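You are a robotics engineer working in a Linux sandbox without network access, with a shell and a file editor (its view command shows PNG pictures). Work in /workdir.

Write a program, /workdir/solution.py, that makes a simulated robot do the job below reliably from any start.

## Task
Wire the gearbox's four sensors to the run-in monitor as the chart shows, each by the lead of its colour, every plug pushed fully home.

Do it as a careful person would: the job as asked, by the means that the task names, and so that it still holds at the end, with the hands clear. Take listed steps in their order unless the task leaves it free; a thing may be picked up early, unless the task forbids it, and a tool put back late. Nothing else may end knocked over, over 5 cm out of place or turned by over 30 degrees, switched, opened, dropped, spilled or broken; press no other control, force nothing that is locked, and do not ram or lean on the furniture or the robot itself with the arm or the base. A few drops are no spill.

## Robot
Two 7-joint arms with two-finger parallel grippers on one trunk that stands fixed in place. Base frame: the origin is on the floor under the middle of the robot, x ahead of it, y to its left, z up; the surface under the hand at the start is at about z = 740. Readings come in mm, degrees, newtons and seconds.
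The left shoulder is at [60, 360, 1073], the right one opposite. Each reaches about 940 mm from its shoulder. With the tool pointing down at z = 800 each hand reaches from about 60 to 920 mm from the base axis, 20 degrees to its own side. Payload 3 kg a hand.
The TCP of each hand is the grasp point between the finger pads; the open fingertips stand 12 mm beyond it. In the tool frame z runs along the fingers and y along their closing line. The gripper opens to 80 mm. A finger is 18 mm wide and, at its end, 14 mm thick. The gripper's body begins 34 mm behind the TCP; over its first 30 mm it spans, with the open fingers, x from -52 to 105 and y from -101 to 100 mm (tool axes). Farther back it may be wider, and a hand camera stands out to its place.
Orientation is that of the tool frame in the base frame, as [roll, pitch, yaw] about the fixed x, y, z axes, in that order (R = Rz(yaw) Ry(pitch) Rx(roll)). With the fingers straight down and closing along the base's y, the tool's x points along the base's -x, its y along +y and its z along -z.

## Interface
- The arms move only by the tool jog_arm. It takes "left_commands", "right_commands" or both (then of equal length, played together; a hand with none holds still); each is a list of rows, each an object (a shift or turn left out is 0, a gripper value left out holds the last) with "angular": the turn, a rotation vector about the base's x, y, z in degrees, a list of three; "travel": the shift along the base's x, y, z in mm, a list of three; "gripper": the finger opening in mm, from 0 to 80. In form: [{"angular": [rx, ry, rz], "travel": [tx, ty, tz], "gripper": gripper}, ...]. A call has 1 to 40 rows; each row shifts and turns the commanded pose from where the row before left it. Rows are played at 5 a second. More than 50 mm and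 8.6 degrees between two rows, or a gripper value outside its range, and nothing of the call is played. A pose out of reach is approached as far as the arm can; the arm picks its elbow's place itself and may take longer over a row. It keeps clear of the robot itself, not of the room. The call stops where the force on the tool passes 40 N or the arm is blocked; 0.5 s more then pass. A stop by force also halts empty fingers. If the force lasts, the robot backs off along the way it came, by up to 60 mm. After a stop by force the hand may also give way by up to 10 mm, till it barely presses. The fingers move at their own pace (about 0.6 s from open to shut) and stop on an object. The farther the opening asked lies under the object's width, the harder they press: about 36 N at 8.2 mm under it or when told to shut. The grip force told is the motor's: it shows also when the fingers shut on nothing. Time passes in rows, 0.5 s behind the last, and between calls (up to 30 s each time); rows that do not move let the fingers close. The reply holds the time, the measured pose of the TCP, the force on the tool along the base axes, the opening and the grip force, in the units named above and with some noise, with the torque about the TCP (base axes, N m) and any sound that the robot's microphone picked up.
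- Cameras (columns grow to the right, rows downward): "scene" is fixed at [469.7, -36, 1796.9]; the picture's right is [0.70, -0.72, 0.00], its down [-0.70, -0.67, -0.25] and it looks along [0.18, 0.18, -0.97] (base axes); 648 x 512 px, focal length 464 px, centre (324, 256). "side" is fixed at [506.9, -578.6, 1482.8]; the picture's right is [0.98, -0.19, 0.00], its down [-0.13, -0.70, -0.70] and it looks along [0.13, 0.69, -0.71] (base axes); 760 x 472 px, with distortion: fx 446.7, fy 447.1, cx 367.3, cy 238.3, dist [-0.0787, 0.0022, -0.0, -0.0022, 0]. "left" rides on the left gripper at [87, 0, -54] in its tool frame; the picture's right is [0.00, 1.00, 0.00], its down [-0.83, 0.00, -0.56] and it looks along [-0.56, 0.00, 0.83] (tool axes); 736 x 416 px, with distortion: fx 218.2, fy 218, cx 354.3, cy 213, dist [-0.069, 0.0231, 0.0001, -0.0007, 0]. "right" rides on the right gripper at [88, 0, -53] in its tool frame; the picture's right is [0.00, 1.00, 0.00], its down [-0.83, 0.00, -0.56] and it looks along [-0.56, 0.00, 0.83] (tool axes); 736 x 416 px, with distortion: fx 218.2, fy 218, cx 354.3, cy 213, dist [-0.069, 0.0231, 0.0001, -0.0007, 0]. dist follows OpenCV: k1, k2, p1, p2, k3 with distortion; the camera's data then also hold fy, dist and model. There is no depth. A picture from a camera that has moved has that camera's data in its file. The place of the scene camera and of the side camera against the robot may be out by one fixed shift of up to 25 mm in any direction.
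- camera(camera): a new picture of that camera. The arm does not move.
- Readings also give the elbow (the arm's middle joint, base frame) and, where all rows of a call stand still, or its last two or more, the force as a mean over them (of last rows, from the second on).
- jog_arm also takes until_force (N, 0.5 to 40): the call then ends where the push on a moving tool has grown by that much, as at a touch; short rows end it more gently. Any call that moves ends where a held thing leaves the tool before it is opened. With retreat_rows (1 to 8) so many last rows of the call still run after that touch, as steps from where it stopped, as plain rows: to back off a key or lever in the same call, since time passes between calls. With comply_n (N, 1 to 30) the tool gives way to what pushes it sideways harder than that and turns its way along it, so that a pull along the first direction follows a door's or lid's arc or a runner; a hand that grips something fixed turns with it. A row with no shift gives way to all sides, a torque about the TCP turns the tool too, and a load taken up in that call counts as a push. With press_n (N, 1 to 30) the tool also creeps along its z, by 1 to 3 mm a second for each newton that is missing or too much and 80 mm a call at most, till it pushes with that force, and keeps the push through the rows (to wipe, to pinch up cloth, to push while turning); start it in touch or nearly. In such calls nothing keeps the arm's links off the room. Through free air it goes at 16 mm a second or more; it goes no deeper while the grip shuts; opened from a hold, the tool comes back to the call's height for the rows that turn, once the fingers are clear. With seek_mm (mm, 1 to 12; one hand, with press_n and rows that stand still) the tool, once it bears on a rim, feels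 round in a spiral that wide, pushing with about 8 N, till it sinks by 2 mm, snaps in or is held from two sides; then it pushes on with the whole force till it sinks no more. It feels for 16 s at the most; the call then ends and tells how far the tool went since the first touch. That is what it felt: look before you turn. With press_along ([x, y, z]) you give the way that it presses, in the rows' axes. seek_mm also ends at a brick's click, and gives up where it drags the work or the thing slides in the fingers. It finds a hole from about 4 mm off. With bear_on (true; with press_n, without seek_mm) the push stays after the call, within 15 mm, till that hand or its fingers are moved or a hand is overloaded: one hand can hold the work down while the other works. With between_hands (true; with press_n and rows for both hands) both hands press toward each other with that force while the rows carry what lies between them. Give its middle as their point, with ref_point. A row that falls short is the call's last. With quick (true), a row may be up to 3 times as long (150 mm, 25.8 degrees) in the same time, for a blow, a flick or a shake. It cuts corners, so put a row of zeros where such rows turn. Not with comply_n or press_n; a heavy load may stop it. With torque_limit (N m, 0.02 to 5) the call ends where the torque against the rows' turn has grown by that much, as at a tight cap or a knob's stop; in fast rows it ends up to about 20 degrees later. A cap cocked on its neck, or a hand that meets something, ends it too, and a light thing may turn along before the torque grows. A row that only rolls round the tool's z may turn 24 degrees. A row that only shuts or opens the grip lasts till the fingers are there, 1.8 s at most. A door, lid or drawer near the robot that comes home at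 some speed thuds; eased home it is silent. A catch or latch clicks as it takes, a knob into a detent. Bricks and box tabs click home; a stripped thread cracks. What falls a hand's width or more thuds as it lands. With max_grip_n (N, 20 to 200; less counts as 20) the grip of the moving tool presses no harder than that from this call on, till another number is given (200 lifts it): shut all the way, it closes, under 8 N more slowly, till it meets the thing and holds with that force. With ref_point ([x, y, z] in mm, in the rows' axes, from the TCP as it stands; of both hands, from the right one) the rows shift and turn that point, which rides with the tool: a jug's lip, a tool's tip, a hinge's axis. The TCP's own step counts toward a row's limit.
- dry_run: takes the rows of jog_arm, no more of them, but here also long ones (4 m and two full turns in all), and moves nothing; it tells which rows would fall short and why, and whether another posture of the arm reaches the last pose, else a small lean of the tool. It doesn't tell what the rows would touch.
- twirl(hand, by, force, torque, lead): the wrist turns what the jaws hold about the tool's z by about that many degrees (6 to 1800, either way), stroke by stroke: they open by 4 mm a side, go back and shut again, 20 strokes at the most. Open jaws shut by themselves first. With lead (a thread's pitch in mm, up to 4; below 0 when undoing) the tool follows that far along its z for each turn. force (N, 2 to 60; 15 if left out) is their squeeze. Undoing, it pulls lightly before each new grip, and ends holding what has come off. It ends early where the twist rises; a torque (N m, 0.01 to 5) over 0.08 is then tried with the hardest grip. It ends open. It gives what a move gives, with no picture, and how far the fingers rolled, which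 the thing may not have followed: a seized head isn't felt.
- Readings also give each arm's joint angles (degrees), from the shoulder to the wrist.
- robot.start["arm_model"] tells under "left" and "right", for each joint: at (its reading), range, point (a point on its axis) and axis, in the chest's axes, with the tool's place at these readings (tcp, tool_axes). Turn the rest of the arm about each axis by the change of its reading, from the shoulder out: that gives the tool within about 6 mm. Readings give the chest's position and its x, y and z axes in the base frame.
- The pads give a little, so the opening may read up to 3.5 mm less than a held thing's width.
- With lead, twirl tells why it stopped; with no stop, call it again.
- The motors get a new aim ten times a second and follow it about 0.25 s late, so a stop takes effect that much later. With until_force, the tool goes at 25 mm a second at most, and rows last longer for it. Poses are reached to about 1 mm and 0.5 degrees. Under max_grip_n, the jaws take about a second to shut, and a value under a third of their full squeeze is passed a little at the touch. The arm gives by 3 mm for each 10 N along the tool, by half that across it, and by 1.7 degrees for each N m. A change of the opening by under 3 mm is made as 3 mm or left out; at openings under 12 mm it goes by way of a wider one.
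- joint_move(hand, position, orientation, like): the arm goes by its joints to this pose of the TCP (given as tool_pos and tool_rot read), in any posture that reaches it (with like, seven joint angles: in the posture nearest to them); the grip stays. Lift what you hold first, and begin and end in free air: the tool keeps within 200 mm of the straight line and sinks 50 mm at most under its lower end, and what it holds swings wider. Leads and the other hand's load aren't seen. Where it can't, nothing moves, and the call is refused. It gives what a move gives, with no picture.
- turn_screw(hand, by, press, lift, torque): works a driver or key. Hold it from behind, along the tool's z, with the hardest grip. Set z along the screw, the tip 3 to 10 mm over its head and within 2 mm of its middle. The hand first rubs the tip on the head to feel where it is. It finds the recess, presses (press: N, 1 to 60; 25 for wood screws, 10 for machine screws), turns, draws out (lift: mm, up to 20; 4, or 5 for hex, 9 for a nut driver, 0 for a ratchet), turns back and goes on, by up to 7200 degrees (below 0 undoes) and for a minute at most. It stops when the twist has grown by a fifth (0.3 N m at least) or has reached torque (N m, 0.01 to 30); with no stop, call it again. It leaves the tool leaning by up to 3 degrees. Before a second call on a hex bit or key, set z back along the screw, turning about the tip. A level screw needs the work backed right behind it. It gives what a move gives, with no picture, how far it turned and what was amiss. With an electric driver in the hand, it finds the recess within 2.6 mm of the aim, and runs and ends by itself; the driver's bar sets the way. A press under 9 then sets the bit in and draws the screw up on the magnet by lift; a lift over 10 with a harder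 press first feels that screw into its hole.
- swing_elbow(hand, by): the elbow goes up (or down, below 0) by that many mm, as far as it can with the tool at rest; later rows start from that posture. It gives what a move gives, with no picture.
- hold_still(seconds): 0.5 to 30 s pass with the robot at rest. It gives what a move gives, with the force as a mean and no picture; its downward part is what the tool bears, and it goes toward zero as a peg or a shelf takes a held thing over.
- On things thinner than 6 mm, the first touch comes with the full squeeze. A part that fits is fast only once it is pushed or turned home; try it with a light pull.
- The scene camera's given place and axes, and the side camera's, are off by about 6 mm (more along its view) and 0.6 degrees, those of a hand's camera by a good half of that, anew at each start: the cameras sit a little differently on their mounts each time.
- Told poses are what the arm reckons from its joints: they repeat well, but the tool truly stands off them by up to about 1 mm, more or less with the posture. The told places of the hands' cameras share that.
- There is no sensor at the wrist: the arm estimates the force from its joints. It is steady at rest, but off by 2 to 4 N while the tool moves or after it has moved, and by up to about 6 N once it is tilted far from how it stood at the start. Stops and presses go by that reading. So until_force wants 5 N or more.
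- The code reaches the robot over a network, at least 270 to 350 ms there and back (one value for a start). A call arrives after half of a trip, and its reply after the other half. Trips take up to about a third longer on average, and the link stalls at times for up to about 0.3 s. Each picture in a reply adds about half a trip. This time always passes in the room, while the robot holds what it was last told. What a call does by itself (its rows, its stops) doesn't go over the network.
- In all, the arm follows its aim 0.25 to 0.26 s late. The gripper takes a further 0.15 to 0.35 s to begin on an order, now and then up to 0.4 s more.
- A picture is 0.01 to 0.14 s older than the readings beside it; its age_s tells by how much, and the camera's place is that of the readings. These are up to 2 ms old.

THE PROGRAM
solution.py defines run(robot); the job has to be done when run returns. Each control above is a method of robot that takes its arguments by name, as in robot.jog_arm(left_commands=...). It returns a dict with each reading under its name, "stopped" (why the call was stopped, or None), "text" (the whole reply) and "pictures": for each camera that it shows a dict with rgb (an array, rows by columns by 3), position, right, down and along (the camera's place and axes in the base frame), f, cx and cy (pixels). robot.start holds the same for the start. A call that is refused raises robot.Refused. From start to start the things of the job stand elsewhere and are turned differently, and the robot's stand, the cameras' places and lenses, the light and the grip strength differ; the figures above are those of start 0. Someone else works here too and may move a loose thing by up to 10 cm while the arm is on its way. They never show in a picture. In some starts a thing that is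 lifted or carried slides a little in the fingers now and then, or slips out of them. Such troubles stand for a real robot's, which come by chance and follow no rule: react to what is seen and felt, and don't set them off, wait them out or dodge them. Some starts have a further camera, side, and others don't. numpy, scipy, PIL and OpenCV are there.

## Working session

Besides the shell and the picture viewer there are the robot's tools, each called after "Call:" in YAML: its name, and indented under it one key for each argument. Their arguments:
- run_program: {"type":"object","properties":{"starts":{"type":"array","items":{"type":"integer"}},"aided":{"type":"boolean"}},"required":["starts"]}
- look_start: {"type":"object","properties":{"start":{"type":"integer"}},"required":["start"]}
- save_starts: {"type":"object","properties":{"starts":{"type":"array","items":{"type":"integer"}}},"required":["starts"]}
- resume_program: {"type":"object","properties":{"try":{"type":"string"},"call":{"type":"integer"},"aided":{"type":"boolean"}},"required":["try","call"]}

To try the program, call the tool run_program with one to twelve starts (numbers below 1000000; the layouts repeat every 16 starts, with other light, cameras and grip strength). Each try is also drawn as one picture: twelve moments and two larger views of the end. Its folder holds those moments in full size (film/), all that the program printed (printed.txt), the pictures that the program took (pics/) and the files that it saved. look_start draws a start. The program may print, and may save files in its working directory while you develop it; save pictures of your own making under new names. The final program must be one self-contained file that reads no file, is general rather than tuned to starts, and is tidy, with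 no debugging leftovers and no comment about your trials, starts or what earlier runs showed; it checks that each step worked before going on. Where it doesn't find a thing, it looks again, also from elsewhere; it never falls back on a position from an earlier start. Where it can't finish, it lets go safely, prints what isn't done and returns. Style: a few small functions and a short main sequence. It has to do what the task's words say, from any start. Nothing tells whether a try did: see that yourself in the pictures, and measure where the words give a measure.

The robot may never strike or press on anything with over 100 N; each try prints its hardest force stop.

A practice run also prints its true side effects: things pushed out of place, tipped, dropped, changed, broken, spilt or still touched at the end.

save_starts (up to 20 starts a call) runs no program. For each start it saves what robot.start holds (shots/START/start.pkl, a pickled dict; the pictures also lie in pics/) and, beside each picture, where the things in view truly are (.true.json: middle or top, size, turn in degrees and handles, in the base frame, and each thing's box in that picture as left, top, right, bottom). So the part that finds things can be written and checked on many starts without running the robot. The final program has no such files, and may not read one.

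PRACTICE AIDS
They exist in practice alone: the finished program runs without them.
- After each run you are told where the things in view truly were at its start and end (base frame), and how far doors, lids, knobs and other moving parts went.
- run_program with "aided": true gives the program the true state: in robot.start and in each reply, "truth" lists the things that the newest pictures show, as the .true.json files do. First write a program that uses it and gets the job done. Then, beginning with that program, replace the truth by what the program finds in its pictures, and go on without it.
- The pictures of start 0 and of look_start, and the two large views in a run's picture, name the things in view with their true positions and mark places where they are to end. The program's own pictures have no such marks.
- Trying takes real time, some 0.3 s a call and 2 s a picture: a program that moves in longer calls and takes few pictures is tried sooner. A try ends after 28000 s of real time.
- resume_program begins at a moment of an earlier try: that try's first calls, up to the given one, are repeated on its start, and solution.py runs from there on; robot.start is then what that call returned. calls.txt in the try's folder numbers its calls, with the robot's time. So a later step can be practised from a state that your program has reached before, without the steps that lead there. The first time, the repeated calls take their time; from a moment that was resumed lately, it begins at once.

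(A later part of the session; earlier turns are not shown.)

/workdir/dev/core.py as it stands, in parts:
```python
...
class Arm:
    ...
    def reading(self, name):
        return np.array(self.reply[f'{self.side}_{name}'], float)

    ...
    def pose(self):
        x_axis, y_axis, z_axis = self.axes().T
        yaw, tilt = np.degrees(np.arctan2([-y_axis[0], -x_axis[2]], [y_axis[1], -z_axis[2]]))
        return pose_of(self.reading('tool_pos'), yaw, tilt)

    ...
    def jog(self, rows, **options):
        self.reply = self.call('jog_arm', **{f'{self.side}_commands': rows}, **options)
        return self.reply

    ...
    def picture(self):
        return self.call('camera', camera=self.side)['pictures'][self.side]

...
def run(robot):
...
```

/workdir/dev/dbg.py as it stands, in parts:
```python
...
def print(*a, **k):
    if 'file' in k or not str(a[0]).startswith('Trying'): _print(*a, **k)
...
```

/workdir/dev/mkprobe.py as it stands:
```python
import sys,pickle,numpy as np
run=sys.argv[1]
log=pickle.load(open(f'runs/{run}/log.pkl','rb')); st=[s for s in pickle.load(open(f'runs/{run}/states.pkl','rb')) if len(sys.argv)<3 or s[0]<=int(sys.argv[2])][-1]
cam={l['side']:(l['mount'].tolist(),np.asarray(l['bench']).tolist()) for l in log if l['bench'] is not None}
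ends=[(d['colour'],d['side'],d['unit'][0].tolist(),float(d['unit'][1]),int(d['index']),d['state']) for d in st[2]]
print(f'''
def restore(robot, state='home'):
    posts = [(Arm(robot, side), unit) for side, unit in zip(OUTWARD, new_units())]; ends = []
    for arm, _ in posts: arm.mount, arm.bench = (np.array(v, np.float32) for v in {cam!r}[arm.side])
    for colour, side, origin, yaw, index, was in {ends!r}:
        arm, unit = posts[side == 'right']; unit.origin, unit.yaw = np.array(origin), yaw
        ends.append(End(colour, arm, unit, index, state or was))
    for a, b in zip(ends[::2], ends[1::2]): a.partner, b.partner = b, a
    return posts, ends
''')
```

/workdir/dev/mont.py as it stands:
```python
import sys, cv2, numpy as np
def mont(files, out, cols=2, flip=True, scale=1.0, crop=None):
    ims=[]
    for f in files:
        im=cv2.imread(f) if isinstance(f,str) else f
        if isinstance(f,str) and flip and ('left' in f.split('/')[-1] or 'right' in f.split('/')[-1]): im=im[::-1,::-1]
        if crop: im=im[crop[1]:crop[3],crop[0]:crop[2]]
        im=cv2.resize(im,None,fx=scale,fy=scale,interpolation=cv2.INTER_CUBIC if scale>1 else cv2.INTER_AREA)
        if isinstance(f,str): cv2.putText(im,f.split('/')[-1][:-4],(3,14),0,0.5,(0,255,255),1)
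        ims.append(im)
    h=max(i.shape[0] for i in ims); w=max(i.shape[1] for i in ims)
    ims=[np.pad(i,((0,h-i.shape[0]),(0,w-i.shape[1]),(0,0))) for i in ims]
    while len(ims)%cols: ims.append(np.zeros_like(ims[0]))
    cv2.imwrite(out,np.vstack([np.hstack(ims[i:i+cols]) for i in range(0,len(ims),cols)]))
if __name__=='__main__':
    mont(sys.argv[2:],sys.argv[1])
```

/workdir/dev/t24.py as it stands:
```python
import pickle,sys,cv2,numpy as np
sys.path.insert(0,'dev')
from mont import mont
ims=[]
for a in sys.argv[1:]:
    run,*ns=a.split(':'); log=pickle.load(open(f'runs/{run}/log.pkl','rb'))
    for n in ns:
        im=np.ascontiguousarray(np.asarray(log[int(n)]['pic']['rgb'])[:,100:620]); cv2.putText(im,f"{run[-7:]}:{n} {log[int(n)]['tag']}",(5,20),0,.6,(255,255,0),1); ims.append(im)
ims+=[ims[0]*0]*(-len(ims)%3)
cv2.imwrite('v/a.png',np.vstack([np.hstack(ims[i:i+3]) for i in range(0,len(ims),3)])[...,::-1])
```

View /workdir/v/a.png

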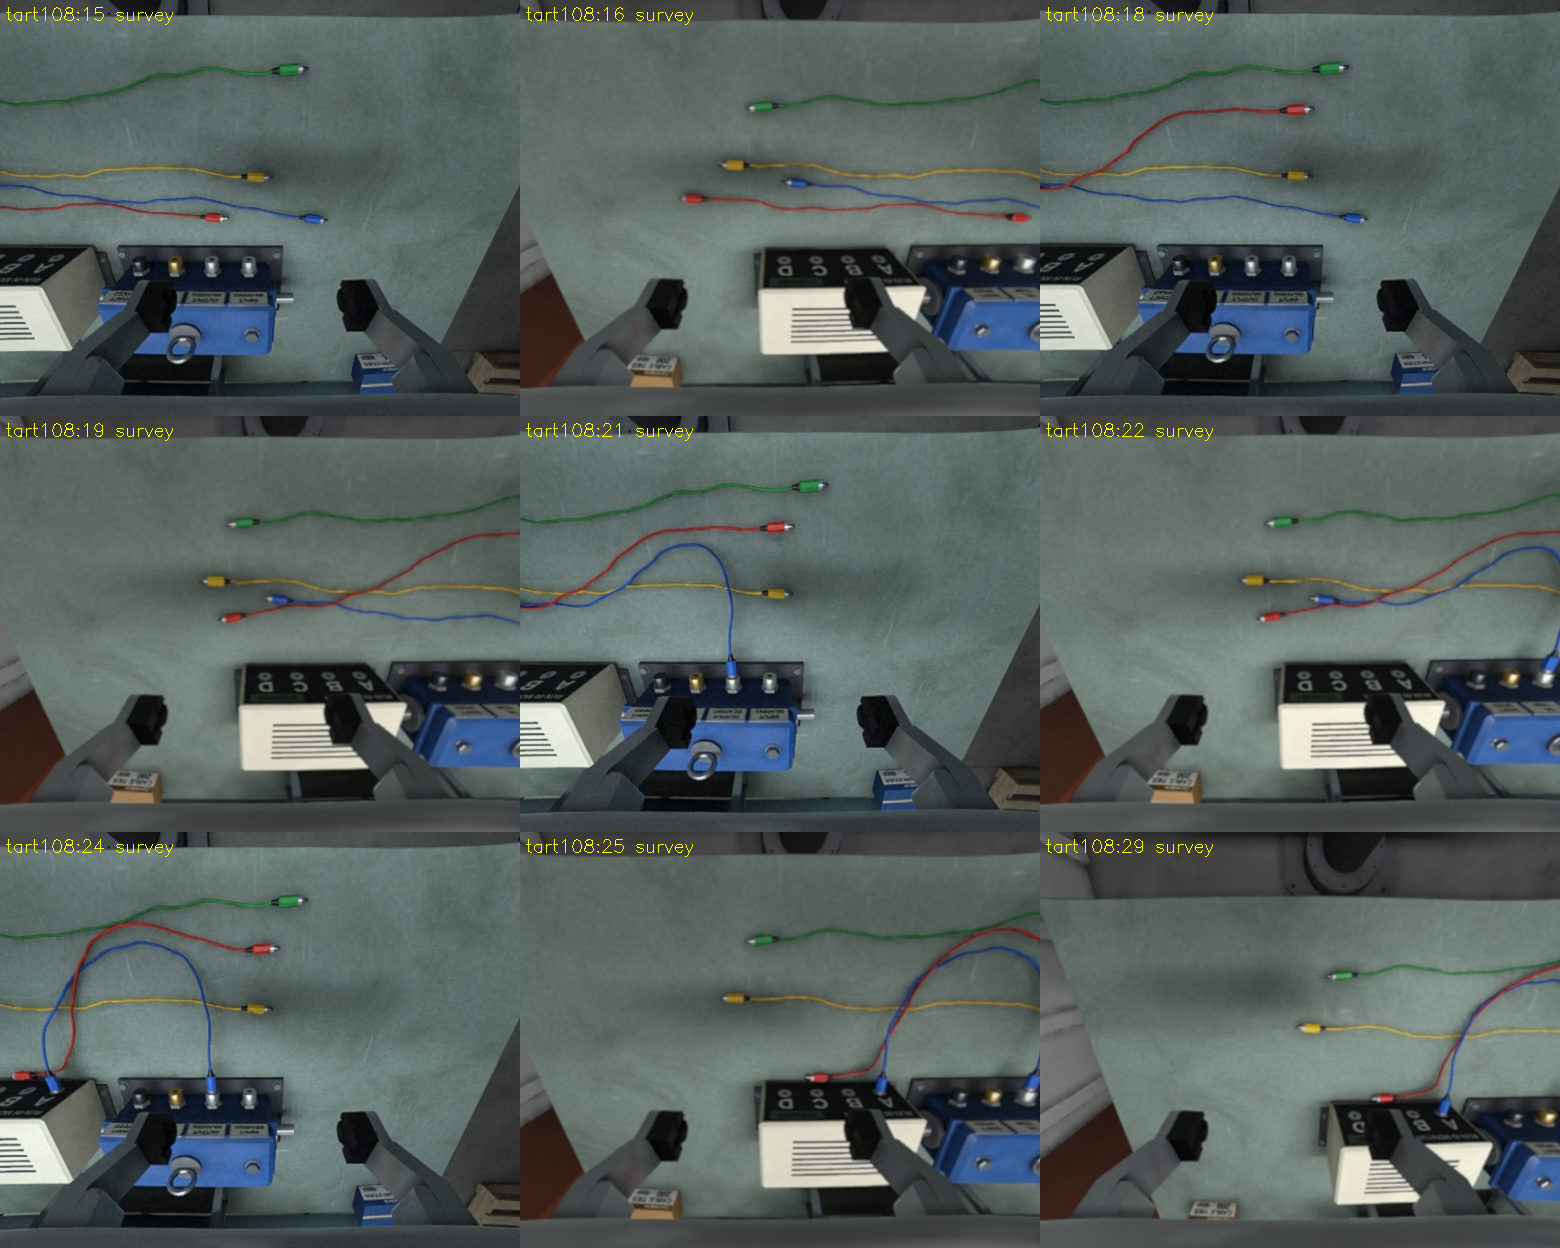

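```bash
cd /workdir && ls runs/038_start108/pics/*.png | xargs -n1 basename | tr '\n' ' ' | cut -c1-1500; echo; grep -n camera runs/039_start108/calls.txt | sed -n 22,32p; sed -n 112,135p runs/039_start108/calls.txt | tr '\n' ';'
```

```text
000_left.png 000_right.png 000_scene.png 000_side.png 002_right.png 004_right.png 007_right.png 009_left.png 012_left.png 014_left.png 016_left.png 019_left.png 022_left.png 027_right.png 029_right.png 032_right.png 037_left.png 041_right.png 046_left.png 057_left.png 058_right.png 065_left.png 093_left.png 094_right.png 100_left.png 111_left.png 116_right.png 125_left.png 126_right.png 132_right.png 156_left.png 157_right.png 162_right.png 185_left.png 186_right.png 192_left.png 214_left.png 215_right.png 221_left.png 225_left.png 230_right.png 238_left.png 239_right.png 245_right.png 268_left.png 269_right.png 274_left.png 296_left.png 297_right.png 303_right.png 325_left.png 326_right.png 346_left.png 350_right.png 358_left.png 359_right.png 373_left.png 377_right.png 385_left.png 386_right.png 400_left.png 404_right.png 413_left.png 414_right.png 428_left.png 432_right.png 440_left.png 441_right.png 455_left.png 459_right.png 467_left.png 468_right.png 471_left.png 475_right.png 484_left.png 485_right.png 488_left.png 492_right.png 500_left.png 501_right.png 504_left.png 508_right.png 516_left.png 517_right.png 521_left.png 525_right.png 533_left.png 534_right.png 537_left.png 541_right.png 549_left.png 550_right.png 553_left.png 558_right.png 566_left.png 567_right.png 570_left.png 574_right.png 582_left.png 583_right.png 586_left.png 590_right.png 599_left.png 600_right.png 603_left.png 607_right.png 615_left.png 616_right.png 619_left.png 623_right.png 632_left.png 633

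96:96 215.0 s camera
97:97 215.5 s camera
102:102 227.8 s camera
122:122 282.1 s camera
123:123 282.6 s camera
141:141 330.9 s camera
145:145 337.7 s camera
153:153 350.0 s camera
154:154 350.4 s camera
174:174 404.1 s camera
178:178 411.2 s camera
112 259.6 s jog_arm;113 261.4 s jog_arm;114 263.4 s jog_arm;115 271.8 s jog_arm;116 274.2 s jog_arm;117 275.6 s jog_arm;118 276.7 s joint_move;119 279.3 s jog_arm;120 280.7 s jog_arm;121 281.8 s joint_move;122 282.1 s camera;123 282.6 s camera;124 285.9 s dry_run;125 288.1 s jog_arm;126 292.7 s jog_arm;127 294.3 s jog_arm;128 295.7 s jog_arm;129 298.5 s jog_arm;130 300.9 s jog_arm;131 302.8 s jog_arm;132 305.1 s jog_arm;133 307.2 s jog_arm;134 308.9 s jog_arm;135 310.7 s jog_arm;
```

```bash
cd /workdir && cat > dev/t30.py <<'E'
import sys,cv2,numpy as np,glob
ims=[]
for a in sys.argv[1:]:
    run,*ns=a.split(':')
    for n in ns:
        im=cv2.imread(glob.glob(f'runs/{run}/pics/{int(n):03d}_*.png')[0])[:,100:620].copy(); cv2.putText(im,f"{run[-8:]}:{n}",(5,20),0,.6,(0,255,255),1); ims.append(im)
ims+=[ims[0]*0]*(-len(ims)%3)
cv2.imwrite('v/a.png',np.vstack([np.hstack(ims[i:i+3]) for i in range(0,len(ims),3)]))
E
python3 dev/t30.py 038_start108:57:93:125:156:185:214:221:325:358:385:413:440
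```

```text
(no output)
```

View /workdir/v/a.png

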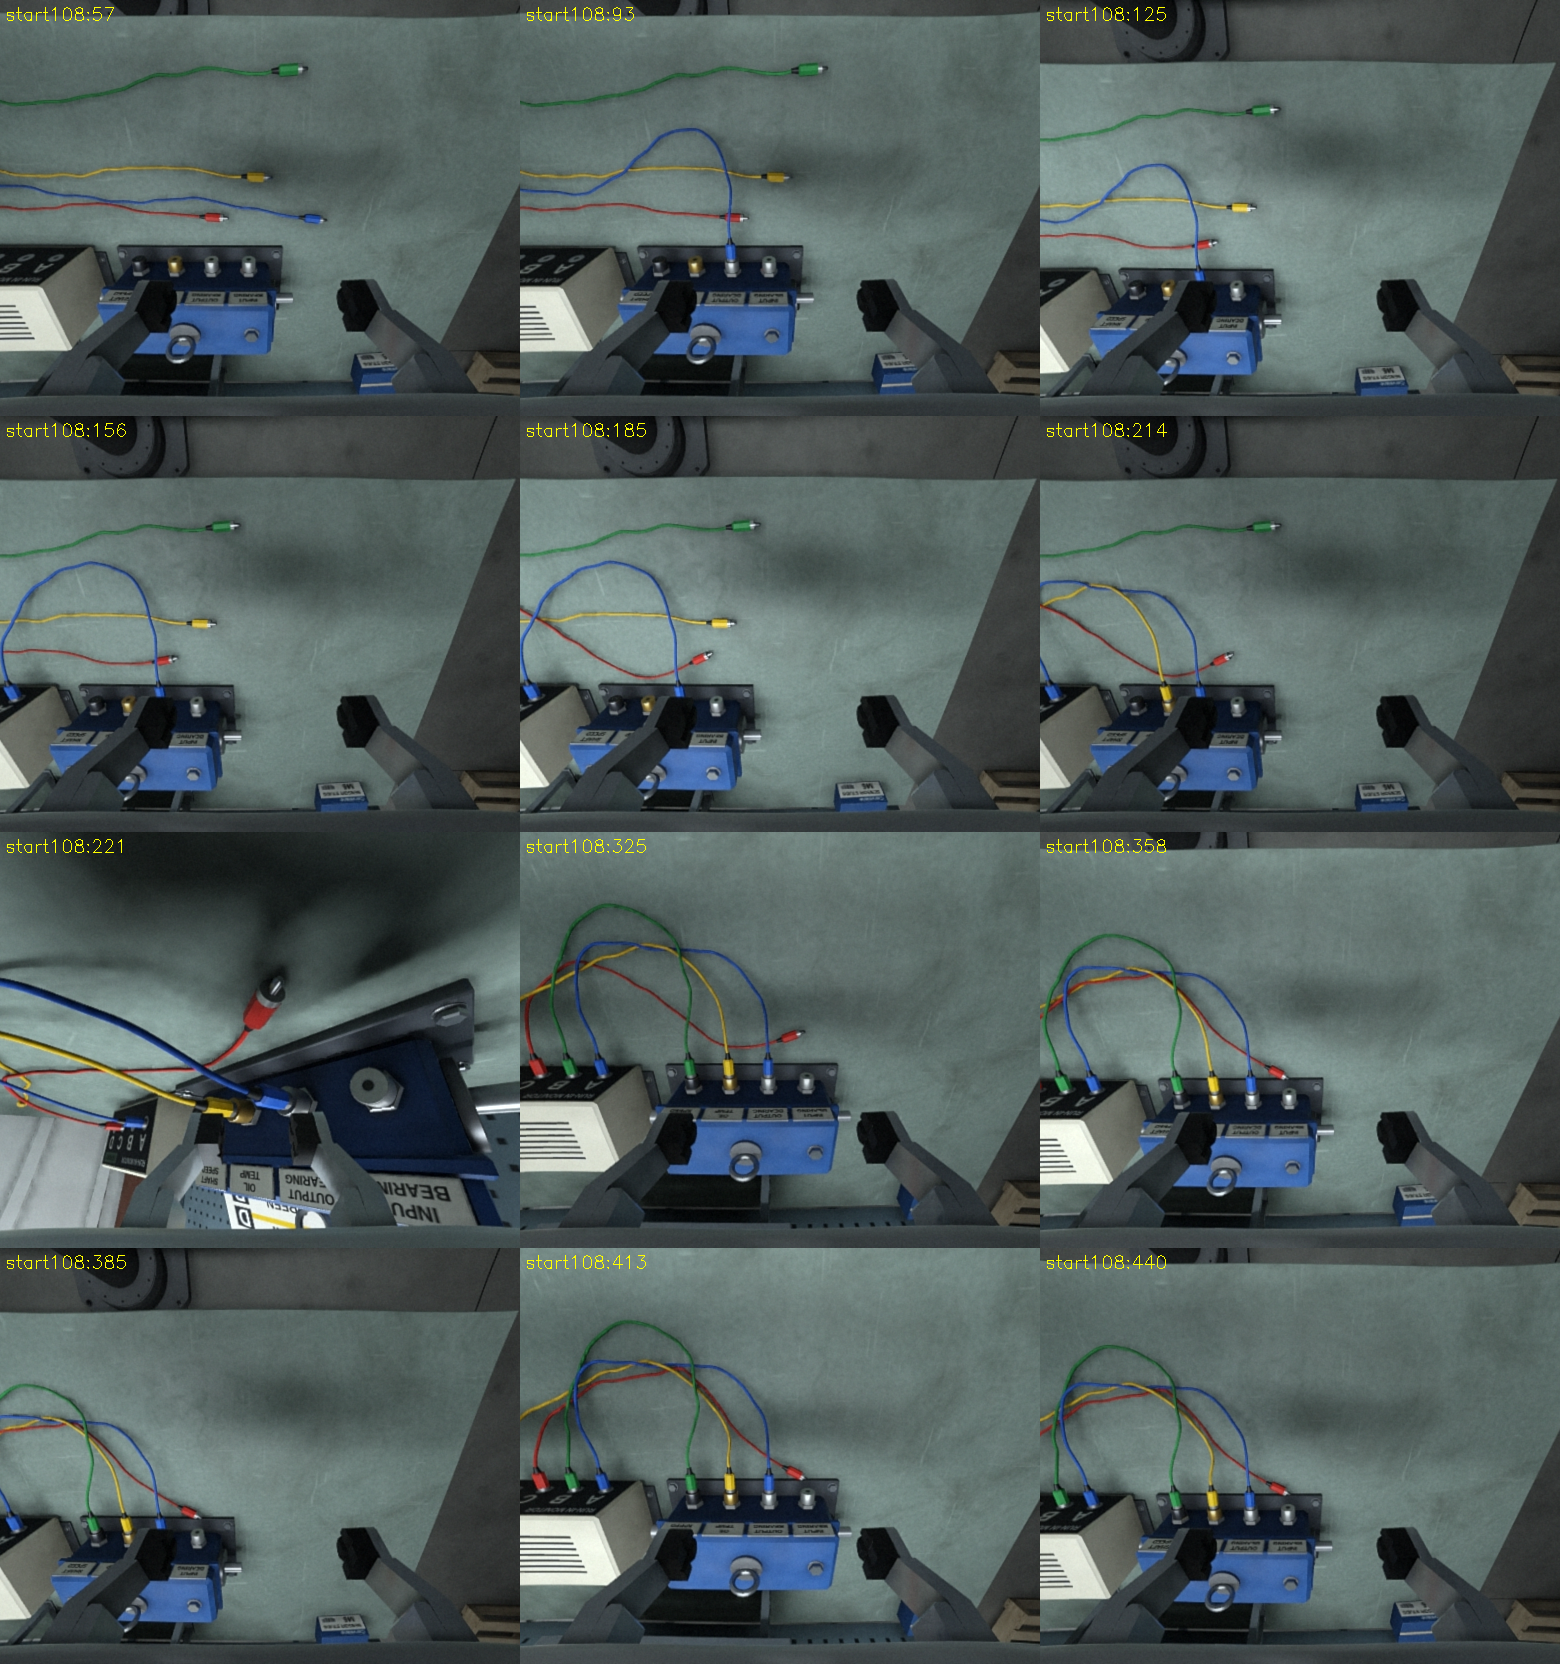

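```bash
cd /workdir && cat > dev/probe_drag.py <<'E'
def _run(robot):
    posts, ends = restore(robot, None)
    arm = posts[1][0]
    def show(tag):
        arm.picture(); print(tag, arm.pose(), arm.reading('width'), arm.reading('wrist_force'), arm.reading('joint angles'), [(t['name'][:3], np.array(t['centre'])) for t in TRUTH[0] if t['name'] in ('red plug', 'blue plug')])
    show('start')
    for k in range(6):
        r = arm.jog([{'travel': [-5, 5, 0]}] * 2 + [{}] * 3); show(f"{k} {r['stopped']}")
        if np.linalg.norm(arm.reading('wrist_force')) > 15: break
E
cat dev/core.py dev/dbg.py > solution.py; python3 dev/mkprobe.py 039_start108 24 >> solution.py; cat dev/probe_drag.py >> solution.py
```

```text
(no output)
```

Call:
resume_program:
  try: "039_start108"
  call: 132
  aided: true

```text
start 108: the program ran to its end; ended at 313 s after 7 calls; force stops 0; side effects: mw red lead is still touched; mw blue lead is still touched; picture: runs/040_start108/film.png
truly, at the start (base frame, mm): red lead middle [561.0, 48.0, 743.0]; red plug middle [578.0, 332.0, 747.0], turned -3.0 degrees; red plug middle [542.0, -236.0, 747.0], turned -3.0 degrees; blue lead middle [548.0, 215.0, 743.0]; blue plug middle [581.0, 498.0, 747.0], turned -6.0 degrees; blue plug middle [517.0, -68.0, 747.0], turned -6.0 degrees; yellow lead middle [498.0, 119.0, 743.0]; yellow plug middle [509.0, 403.0, 747.0], turned -2.0 degrees; yellow plug middle [488.0, -166.0, 747.0], turned -2.0 degrees; green lead middle [385.0, 162.0, 743.0]; green plug middle [363.0, 446.0, 747.0], turned 5.0 degrees; green plug middle [406.0, -122.0, 747.0], turned 5.0 degrees
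truly, at the end (base frame, mm): red lead middle [454.0, 188.0, 761.0]; red plug middle [425.0, 416.0, 747.0], turned 165.0 degrees; red plug middle [613.0, -13.0, 747.0], turned 17.0 degrees; blue lead middle [478.0, 222.0, 766.0]; blue plug middle [620.0, 330.0, 786.0], turned -87.0 degrees; blue plug middle [619.0, 70.0, 786.0], turned 87.0 degrees; yellow lead middle [498.0, 119.0, 743.0]; yellow plug middle [509.0, 403.0, 747.0], turned -2.0 degrees; yellow plug middle [488.0, -166.0, 747.0], turned -2.0 degrees; green lead middle [385.0, 162.0, 743.0]; green plug middle [363.0, 446.0, 747.0], turned 5.0 degrees; green plug middle [406.0, -122.0, 747.0], turned 5.0 degrees
start [446.2 130.2 784.9 -45.2  20.2] 3.1 [ 0.6  0.7 -1. ] [111.1  70.1 -62.3 102.8  51.7  52.3  75.5] [('red', array([424., 414., 747.])), ('red', array([627., -27., 747.])), ('blu', array([620., 330., 786.])), ('blu', array([620.,  68., 786.]))]
0 None [437.1 140.  784.9 -45.2  20.2] 3.1 [ 1.1 -2.1  0.7] [111.8  70.2 -62.2 102.   51.2  52.9  77. ] [('red', array([424., 414., 747.])), ('red', array([621., -28., 747.])), ('blu', array([620., 330., 786.])), ('blu', array([620.,  68., 786.]))]
1 None [432.6 146.4 786.  -45.5  20.5] 3.1 [13.4 -6.1  1.5] [112.   70.4 -62.3 101.   50.4  53.7  78.6] [('red', array([425., 415., 747.])), ('red', array([616., -20., 747.])), ('blu', array([620., 330., 786.])), ('blu', array([619.,  69., 786.]))]
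2 None [429.4 152.  786.1 -45.9  21.1] 3.1 [ 28.  -13.9   2.8] [112.3  70.8 -62.4 100.2  49.7  54.2  80.2] [('red', array([425., 416., 747.])), ('red', array([613., -13., 747.])), ('blu', array([620., 330., 786.])), ('blu', array([619.,  70., 786.]))]
```

```bash
cd /workdir && python3 dev/t24.py 040_start108:0:1:3
```

```text
(no output)
```

View /workdir/v/a.png

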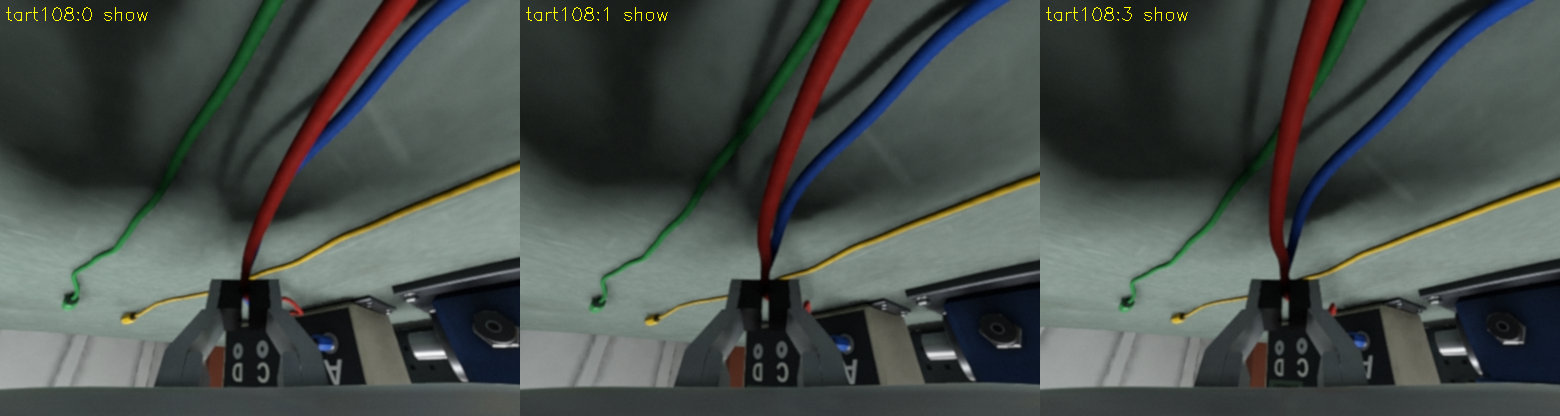

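```bash
cd /workdir && awk '{printf "%s:%s%s ", $1, int($2), substr($4,1,2)}' runs/038_start100/calls.txt | fold -w 220; echo; ls runs/038_start100/pics/*.png | xargs -n1 basename | sed 's/.png//;s/_left/l/;s/_right/r/' | tr '\n' ' '
```

```text
1:2jo 2:2ca 3:4jo 4:5ca 5:7jo 6:7ca 7:10jo 8:10ca 9:12jo 10:13ca 11:15jo 12:15ca 13:18jo 14:18ca 15:21jo 16:21ca 17:23jo 18:24ca 19:26jo 20:28jo 21:30jo 22:31ca 23:34jo 24:34ca 25:36jo 26:36ca 27:39jo 28:41jo 29:44jo 30:
44ca 31:47jo 32:50jo 33:50ca 34:53jo 35:55jo 36:58jo 37:59ca 38:62jo 39:64jo 40:65jo 41:71jo 42:73jo 43:75jo 44:82jo 45:82ca 46:82ca 47:88jo 48:88dr 49:93jo 50:94jo 51:94ca 52:96jo 53:99jo 54:101jo 55:103jo 56:104dr 57:1
07jo 58:113jo 59:115jo 60:118jo 61:119jo 62:130jo 63:134jo 64:136jo 65:137jo 66:140jo 67:141jo 68:142jo 69:142ca 70:143ca 71:148jo 72:149dr 73:152jo 74:154jo 75:154ca 76:156jo 77:159jo 78:161jo 79:163jo 80:167jo 81:179jo
 82:182jo 83:184jo 84:186jo 85:193jo 86:195jo 87:197jo 88:206jo 89:208jo 90:210jo 91:211jo 92:213jo 93:215jo 94:216jo 95:216ca 96:217ca 97:222jo 98:222dr 99:226jo 100:227jo 101:227ca 102:229jo 103:232jo 104:234jo 105:236
jo 106:239jo 107:243jo 108:246jo 109:248jo 110:250jo 111:256jo 112:259jo 113:261jo 114:269jo 115:272jo 116:273jo 117:274jo 118:277jo 119:278jo 120:279jo 121:279ca 122:280ca 123:285jo 124:285dr 125:290jo 126:292jo 127:293
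ca 128:294jo 129:297jo 130:300jo 131:302jo 132:302dr 133:306jo 134:314jo 135:317jo 136:319jo 137:321jo 138:332jo 139:335jo 140:336jo 141:337jo 142:341jo 143:342jo 144:344jo 145:344ca 146:345ca 147:351jo 148:351dr 149:355
jo 150:357jo 151:357ca 152:359jo 153:362jo 154:364jo 155:366jo 156:369jo 157:381jo 158:384jo 159:386jo 160:387jo 161:400jo 162:402jo 163:404jo 164:412jo 165:415jo 166:416jo 167:417jo 168:420jo 169:421jo 170:422jo 171:423
ca 172:423ca 173:429jo 174:429dr 175:434jo 176:435jo 177:436ca 178:438jo 179:440jo 180:443jo 181:445jo 182:448jo 183:453jo 184:456jo 185:458jo 186:459jo 187:466jo 188:468jo 189:470jo 190:478jo 191:481jo 192:482jo 193:483
jo 194:486jo 195:487jo 196:488jo 197:489ca 198:489ca 199:494jo 200:495dr 201:499jo 202:500jo 203:501ca 204:502jo 205:505jo 206:508jo 207:509jo 208:513jo 209:524jo 210:527jo 211:529jo 212:530jo 213:537jo 214:538jo 215:541
jo 216:549jo 217:552jo 218:553jo 219:554jo 220:557jo 221:558jo 222:559jo 223:560ca 224:560ca 225:566jo 226:566dr 227:572jo 228:574jo 229:574ca 230:576jo 231:579jo 232:581jo 233:583jo 234:586jo 235:595jo 236:598jo 237:600
jo 238:601jo 239:608jo 240:610jo 241:612jo 242:620jo 243:623jo 244:624jo 245:625jo 246:627jo 247:629jo 248:630jo 249:630ca 250:631ca 251:636jo 252:636dr 253:643jo 254:645jo 255:645ca 256:647jo 257:650jo 258:652jo 259:654
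jo 260:657jo 261:663jo 262:666jo 263:668jo 264:670jo 265:675jo 266:677jo 267:679jo 268:688jo 269:690jo 270:692jo 271:693jo 272:695jo 273:696jo 274:698jo 275:698ca 276:698ca 277:703jo 278:704dr 279:708jo 280:709jo 281:709
ca 282:711jo 283:714jo 284:716jo 285:718jo 286:721jo 287:730jo 288:733jo 289:735jo 290:737jo 291:744jo 292:746jo 293:748jo 294:757jo 295:759jo 296:761jo 297:762jo 298:764jo 299:766jo 300:767jo 301:767ca 302:768ca 303:773
jo 304:775jo 305:777jo 306:778jo 307:781jo 308:784jo 309:785jo 310:788jo 311:790jo 312:792jo 313:794jo 314:796jo 315:797jo 316:799jo 317:801jo 318:804jo 319:806jo 320:808jo 321:811jo 322:813jo 323:814jo 324:816jo 325:817
jo 326:819jo 327:822jo 328:824jo 329:826jo 330:829jo 331:831jo 332:833jo 333:835jo 334:836jo 335:838jo 336:839jo 337:842jo 338:845jo 339:846jo 340:849jo 341:851jo 342:853jo 343:862jo 344:865jo 345:869jo 346:871jo 347:873
jo 348:876jo 349:878jo 350:880jo 351:883jo 352:885jo 353:887jo 354:889jo 355:890jo 356:893jo 357:894jo 358:897jo 359:899jo 360:901jo 361:904jo 362:906jo 363:908jo 364:910jo 365:912jo 366:914jo 367:916jo 368:918jo 369:921
jo 370:923jo 371:926jo 372:928jo 373:930jo 374:932jo 375:933jo 376:936jo 377:937jo 378:940jo 379:942jo 380:944jo 381:947jo 382:949jo 383:951jo 384:960jo 385:963jo 386:964jo 387:965ca 388:967jo 389:969jo 390:972jo 391:973
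jo 392:974ca 393:976jo 394:977jo 395:980jo 396:982jo 397:982ca 398:985jo 399:986jo 400:989jo 401:990jo 402:991ca 403:993jo 404:994jo 405:997jo 406:998jo 407:999ca 408:1001jo 409:1002jo 410:1005jo 411:1006jo 412:1007ca 41
3:1009jo 414:1011jo 415:1013jo 416:1014jo 417:1015ca 418:1017jo 419:1018jo 420:1021jo 421:1023jo 422:1023ca 423:1026jo 424:1027jo 425:1029jo 426:1030jo 427:1031ca 428:1034jo 429:1035jo 430:1037jo 431:1039jo 432:1039ca 43
3:1041jo 434:1042jo 435:1045jo 436:1047jo 437:1047ca 438:1050jo 439:1051jo 440:1052jo 441:1055jo 442:1057jo 443:1057ca 444:1060jo 445:1061jo 446:1063jo 447:1065jo 448:1065ca 449:1068jo 450:1069jo 451:1072jo 452:1073jo 45
3:1074ca 454:1076jo 455:1077jo 456:1080jo 457:1082jo 458:1082ca 459:1085jo 460:1086jo 461:1088jo 462:1090jo 463:1090ca 464:1093jo 465:1094jo 466:1097jo 467:1098jo 468:1099ca 469:1101jo 470:1102jo 471:1105jo 472:1106jo 47
3:1107ca 474:1109jo 475:1110jo 476:1113jo 477:1114jo 478:1115ca 479:1117jo 480:1118jo 481:1121jo 482:1122jo 483:1123ca 484:1125jo 485:1126jo 486:1129jo 487:1131jo 488:1131ca 489:1134jo 490:1135jo 491:1136jo 492:1139jo 49
3:1140jo 494:1141ca 495:1143jo 496:1144jo 497:1147jo 498:1148jo 499:1149ca 500:1151jo 501:1152jo 502:1155jo 503:1157jo 504:1157ca 505:1160jo 506:1161jo 507:1164jo 508:1165jo 509:1166ca 510:1168jo 511:1169jo 512:1172jo 51
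3:1173jo 514:1174ca 515:1176jo 516:1177jo 517:1178jo 518:1182jo 519:1183jo 520:1183ca 521:1186jo 522:1187jo 523:1190jo 524:1191jo 525:1192ca 526:1194jo 527:1195jo 528:1198jo 529:1200jo 530:1200ca 531:1203jo 532:1204jo 53
3:1207jo 534:1208jo 535:1209ca 536:1211jo 537:1212jo 538:1215jo 539:1216jo 540:1217ca 541:1219jo 542:1220jo 543:1223jo 544:1225jo 545:1225ca 546:1227jo 547:1229jo 548:1230jo 549:1233jo 550:1234jo 551:1235ca 552:1237jo 55
3:1239jo 554:1241jo 555:1242jo 556:1243ca 557:1245jo 558:1246jo 559:1249jo 560:1251jo 561:1251ca 562:1254jo 563:1255jo 
000l 000r 000_scene 000_side 002r 004r 007r 009l 012l 014l 017l 019l 022l 027r 029r 032r 037l 041r 046l 057l 058r 065l 088l 089r 095l 120l 121r 127l 151l 152r 158r 178l 179r 185r 207l 208r 214r 236l 237r 242l 264l 265r 271r 293l 294r 299r 320l 321r 327l 348l 349r 439l 444l 449l 454l 459l 464l 470l 475l 480l 485l 490l 496l 501l 507l 512l 517l 522l 527l 532l 537l 543l 549l 554l 559l 564l 569l 575l 581l 586l 591l 596l 601l 607l 612l 618l 
```

View /workdir/runs/038_start100/film.png

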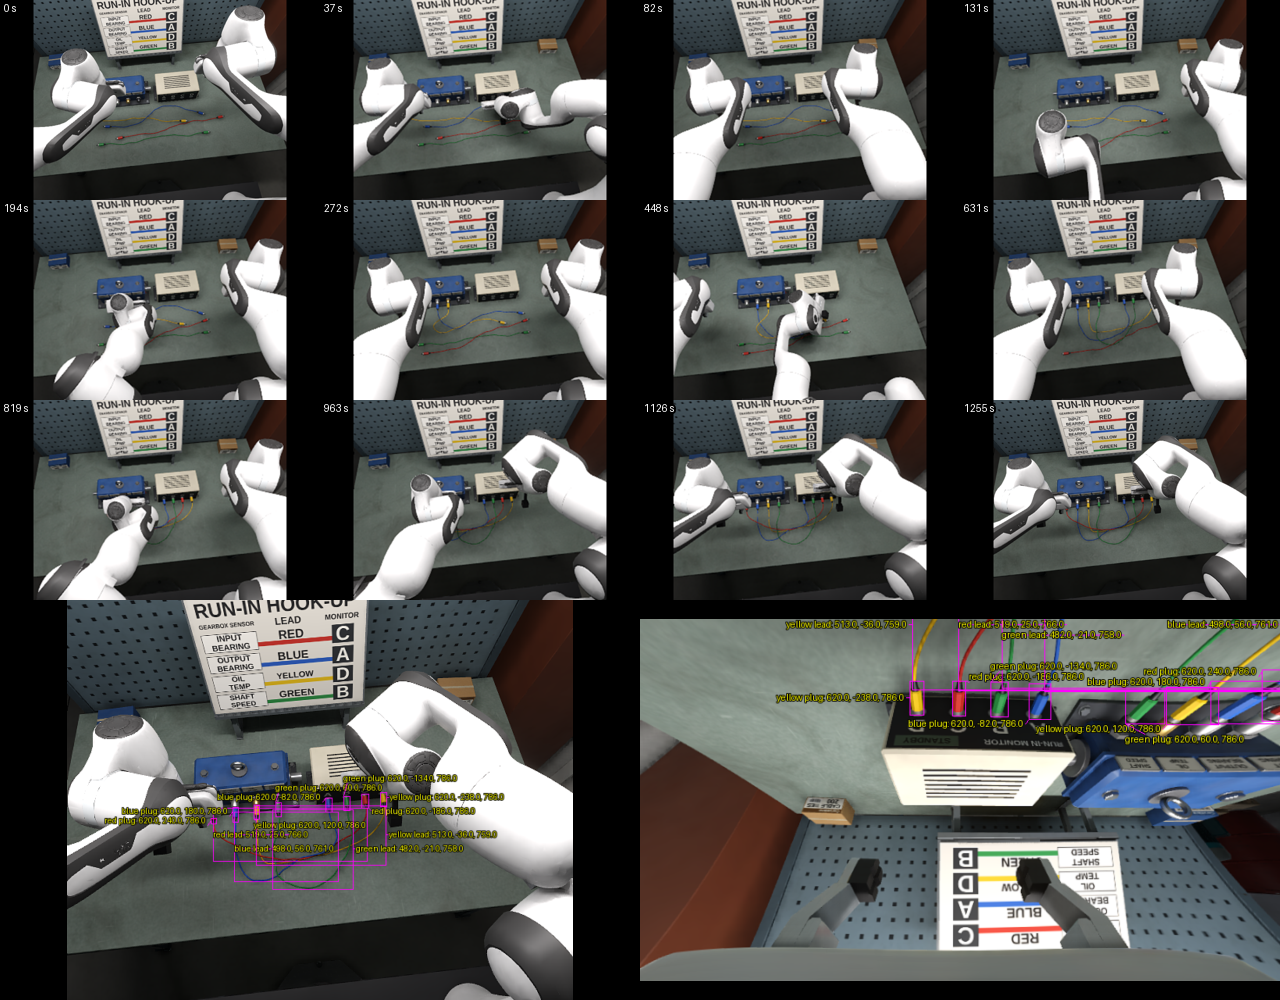

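```bash
cd /workdir && grep -c -e "-> drag" runs/0[23]*/detail.txt | grep -v ":0"; for f in $(grep -l -e "-> drag" runs/0[23]*/detail.txt | grep -v 039_start108); do echo "== $f"; grep -B1 -A6 -e "-> drag" $f | grep -v "grasp\|inspect\|plug [a-z][a-z]$" | cut -c1-170 | head -24; done | head -150
```

```text
runs/020_start54/detail.txt:1
runs/020_start55/detail.txt:1
runs/020_start57/detail.txt:1
runs/020_start61/detail.txt:1
runs/022_start66/detail.txt:2
runs/022_start70/detail.txt:1
runs/022_start71/detail.txt:4
runs/024_start71/detail.txt:1
runs/024_start73/detail.txt:1
runs/024_start77/detail.txt:1
runs/024_start86/detail.txt:1
runs/030_start87/detail.txt:1
runs/035_start89/detail.txt:1
runs/035_start93/detail.txt:1
runs/039_start108/detail.txt:5
== runs/020_start54/detail.txt
t=47.5 pic12 rg[-44,6]91 rm[-91,251]-88 bg[-69,101]83 bm[-111,159]-91 yg[-132,99]95 ym[-49,152]-81 gg[-128,221]100 gm[-22,16]-101
  -> drag gm
   cord left [711.2 174.7 755.3 -34.5  20. ] 309 36
   dragged [array([494.6, 178.2, 769.1, -17.1,  20.4])]
t=95.4 pic14 rg[-47,3]78 rm[-91,251]-90 bg[-193,60]39 bm[-110,127]-81 yg[-207,93]82 ym[-52,136]-68 gg[-137,173]62 gm[-72,-85]-31
  -> move rg
== runs/020_start55/detail.txt
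t=340.6 pic34 rg[-170,89]97 rm[-2,134]-72 bg[-67,38]-4 yg[-147,156]105 ym[-235,90]-92 gg[-290,162]101 gm[-175,87]-78
  -> drag rm
   cord right [664.7 181.  755.4 -21.8  20. ] 330 35
   dragged [array([494.1, 170.9, 769.2, -10.8,  20.1])]
t=388.1 pic36 rg[-201,37]71 rm[-54,27]-55 bg[-67,38]-4 yg[-147,156]105 ym[-235,90]-91 gg[-290,162]101 gm[-175,88]-78
== runs/020_start57/detail.txt
t=47.6 pic12 rg[-45,142]92 rm[-14,120]-89 bg[-88,74]92 bm[-72,187]-88 yg[-178,2]81 ym[-282,249]-101 gg[-125,241]85 gm[-181,16]-97
  -> drag rm
   cord left [647.  134.5 754.8 -11.6  20. ] 389 37
   dragged [array([395.1, 171.1, 768.5,  -5.9,  20. ])]
t=99.0 pic14 rg[-95,46]19 rm[-57,-33]-42 bg[-113,71]88 bm[-72,187]-88 yg[-178,2]81 ym[-282,249]-101 gg[-125,241]84 gm[-181,16]-95
  -> move rm
== runs/020_start61/detail.txt
t=47.1 pic12 rg[-135,14]95 rm[-85,244]-87 bg[7,234]85 bm[-23,25]-92 yg[-28,11]74 ym[-38,236]-88 gg[-80,104]81 gm[-72,151]-89
  -> drag bm
   cord left [686.6 336.9 755.3 -98.1  20. ] 528 35
   dragged [array([394.7, 338.1, 769.3, -49.1,  19.8])]
   unwind left [-98, -14, 106, 120, 16, 69, 1] [-36, 6, 49, 121, -2, 67, 14] None
t=110.3 pic14 rg[-135,14]96 rm[-84,244]-85 bg[-323,224]135 bm[-33,-66]-75 yg[-29,11]71 ym[-37,236]-88 gg[-80,104]82 gm[-72,151]-90
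  -> move yg
== runs/022_start66/detail.txt
t=623.3 pic54 rg[-101,60]56 rm[-128,176]-84 ym[-176,18]-86 gm[-223,241]-89 bg[-86,96]99
  -> drag rg
   cord right [ 550.8 -135.6  755.   100.6   20. ] 398 33
   dragged [array([ 394.8, -208.2,  769.2,   49.9,   20.1])]
t=670.4 pic56 rg[-121,-37]74 rm[-179,181]-20 ym[-176,18]-88 gm[-223,242]-89 bg[-78,99]85
--
t=1038.5 pic73 rg[-134,-15]-106 yg[-24,-21]32
  -> drag yg
   cord left [594.8 108.4 755.   -5.4  20. ] 124 34
   dragged [array([485.4,  69.9, 768.9,  -2.6,  20.1])]
t=1081.4 pic75 rg[-141,-7]54 yg[-109,-54]14
== runs/022_start70/detail.txt
t=69.2 pic15 rg[-44,4]92 rm[-94,252]-88 yg[-131,98]93 ym[-53,152]-81 gg[-128,220]100 gm[-27,17]-102 bg[-69,99]83 bm[-114,160]-92
  -> drag gm
   cord right [750.6 112.8 755.2 -16.3  30. ] 194 30
   dragged [array([516.5,   2. , 769. ,  -8.1,  30.2])]
t=119.1 pic17 rg[-176,-107]44 rm[-93,251]-92 yg[-139,81]75 ym[-75,142]-48 gg[-122,87]73 gm[-83,-15]-9 bg[-106,67]51 bm[-115,162]-73
== runs/022_start71/detail.txt
t=499.0 pic38 rg[-42,27]104 ym[-253,90]-122 bg[-74,28]41
  -> drag rg
--
t=524.0 pic42 rg[-42,26]104 ym[-251,88]-121 bg[-74,29]41
  -> drag rg
--
t=548.7 pic46 rg[-42,27]106 ym[-253,90]-121 bg[-74,28]41
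  -> drag rg
   cord right [702.4   7.3 755.2   6.3  20. ] 491 26
   TROUBLE the right fingers have no proper hold
t=593.6 pic50 rg[-42,27]104 ym[-253,90]-123 bg[-74,28]41
  -> drag rg
== runs/024_start71/detail.txt
t=132.3 pic20 rg[-9,28]93 rm[10,235]-83 yg[-155,181]102 ym[-27,67]-75 gg[-292,162]102 gm[-174,87]-79 bg[-192,58]93 bm[-121,189]-97
  -> drag rg
   cord right [ 782.3 -116.8  755.    98.5   20. ] 500 33
   dragged [array([ 493.9, -105.2,  769.2,   49.1,   19.6])]
t=189.0 pic22 rg[-26,-40]68 rm[-302,220]-92 yg[-156,181]101 ym[-28,68]-72 gg[-293,162]102 gm[-174,87]-78 bg[-192,58]91 bm[-141,185]-108
  -> move ym
== runs/024_start73/detail.txt
t=75.9 pic15 rg[-44,142]93 rm[-14,121]-85 yg[-178,3]81 ym[-282,249]-101 gg[-124,242]85 gm[-180,17]-96 bg[-87,74]92 bm[-72,188]-89
  -> drag rm
   cord left [644.6 147.3 754.7 -16.   20. ] 360 35
   dragged [array([394.6, 136.1, 768.8,  -7.8,  19.6])]
   unwind left [101, -15, -97, 123, -15, 68, 13] [4, 2, -2, 123, 0, 67, 1] None
t=130.4 pic17 rg[-109,13]26 rm[-45,7]-45 yg[-178,2]82 ym[-282,249]-100 gg[-124,242]85 gm[-180,17]-96 bg[-116,66]80 bm[-72,188]-88
  -> move gm
== runs/024_start77/detail.txt
t=73.1 pic15 rg[-136,14]95 rm[-84,244]-86 yg[-30,11]74 ym[-38,235]-88 gg[-82,104]81 gm[-72,151]-90 bg[5,234]84 bm[-23,25]-91
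  -> drag bm
   cord left [684.5 347.  755.2 -93.6  20. ] 582 36
   dragged [array([393.8, 398.1, 769.7, -46.5,  19.9])]
   unwind left [-91, -27, 96, 120, 29, 74, -10] [6, 4, 6, 121, 2, 67, 11] None
t=136.0 pic17 rg[-137,14]96 rm[-84,243]-86 yg[-30,11]73 ym[-37,235]-87 gg[-82,104]82 gm[-71,150]-89 bg[-320,279]132 bm[-38,-101]-70
  -> move yg
== runs/024_start86/detail.txt
t=78.6 pic17 rg[-44,3]91 rm[-92,252]-88 yg[-131,97]96 ym[-51,152]-81 gg[-127,220]100 gm[-24,17]-102 bg[-69,99]83 bm[-112,160]-92
  -> drag gm
   cord left [713.  170.7 755.3 -27.1  20. ] 265 32
   dragged [array([494.6, 110.3, 768.7, -13.6,  20.2])]
t=127.1 pic19 rg[-45,3]87 rm[-92,251]-90 yg[-170,73]68 ym[-51,151]-79 gg[-134,106]62 gm[-58,-48]-34 bg[-154,44]44 bm[-112,159]-91
  -> move rg
== runs/030_start87/detail.txt
t=135.2 pic18 rg[-20,19]91 rm[11,242]-84 yg[-154,182]101 ym[-28,67]-74 gg[-291,163]102 gm[-174,87]-79 bg[-190,72]85 bm[-118,177]-89
  -> drag rg
   cord right [ 786.7 -126.9  755.2   96.3   20. ] 503 32
   dragged [array([ 494.3, -124.5,  769.3,   48. ,   20. ])]
t=198.8 pic20 rg[-31,-106]71 rm[-291,237]-99 yg[-154,182]101 ym[-38,69]-74 gg[-291,163]102 gm[-174,88]-78 bg[-190,73]85 bm[-122,181]-83
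  -> move rg
== runs/035_start89/detail.txt
t=74.2 pic15 rg[-44,142]92 rm[-14,122]-89 yg[-177,2]81 ym[-282,250]-101 gg[-124,241]84 gm[-180,17]-96 bg[-87,74]92 bm[-72,189]-89
  -> drag rm
   cord left [648.6 134.4 755.4 -12.5  20. ] 363 37
   dragged [array([394.2, 137.7, 769. ,  -6. ,  20.1])]
t=137.0 pic17 rg[-101,23]28 rm[-53,-1]-42 yg[-177,2]81 ym[-282,249]-101 gg[-124,241]83 gm[-180,17]-97 bg[-114,69]83 bm[-72,188]-89
  -> move gm
== runs/035_start93/detail.txt
t=78.8 pic15 rg[-135,13]94 rm[-84,246]-86 yg[-28,12]59 ym[-36,237]-89 gg[-80,104]83 gm[-70,152]-89 bg[7,235]85 bm[-20,26]-92
  -> drag bm
   cord left [685.1 332.6 755.1 -98.1  20. ] 566 37
   dragged [array([394.5, 376.8, 769. , -49.4,  20. ])]
t=151.5 pic17 rg[-135,13]95 rm[-84,245]-86 yg[-29,11]72 ym[-37,237]-89 gg[-81,104]84 gm[-70,152]-90 bg[-322,272]133 bm[-34,-97]-71
  -> move yg
```

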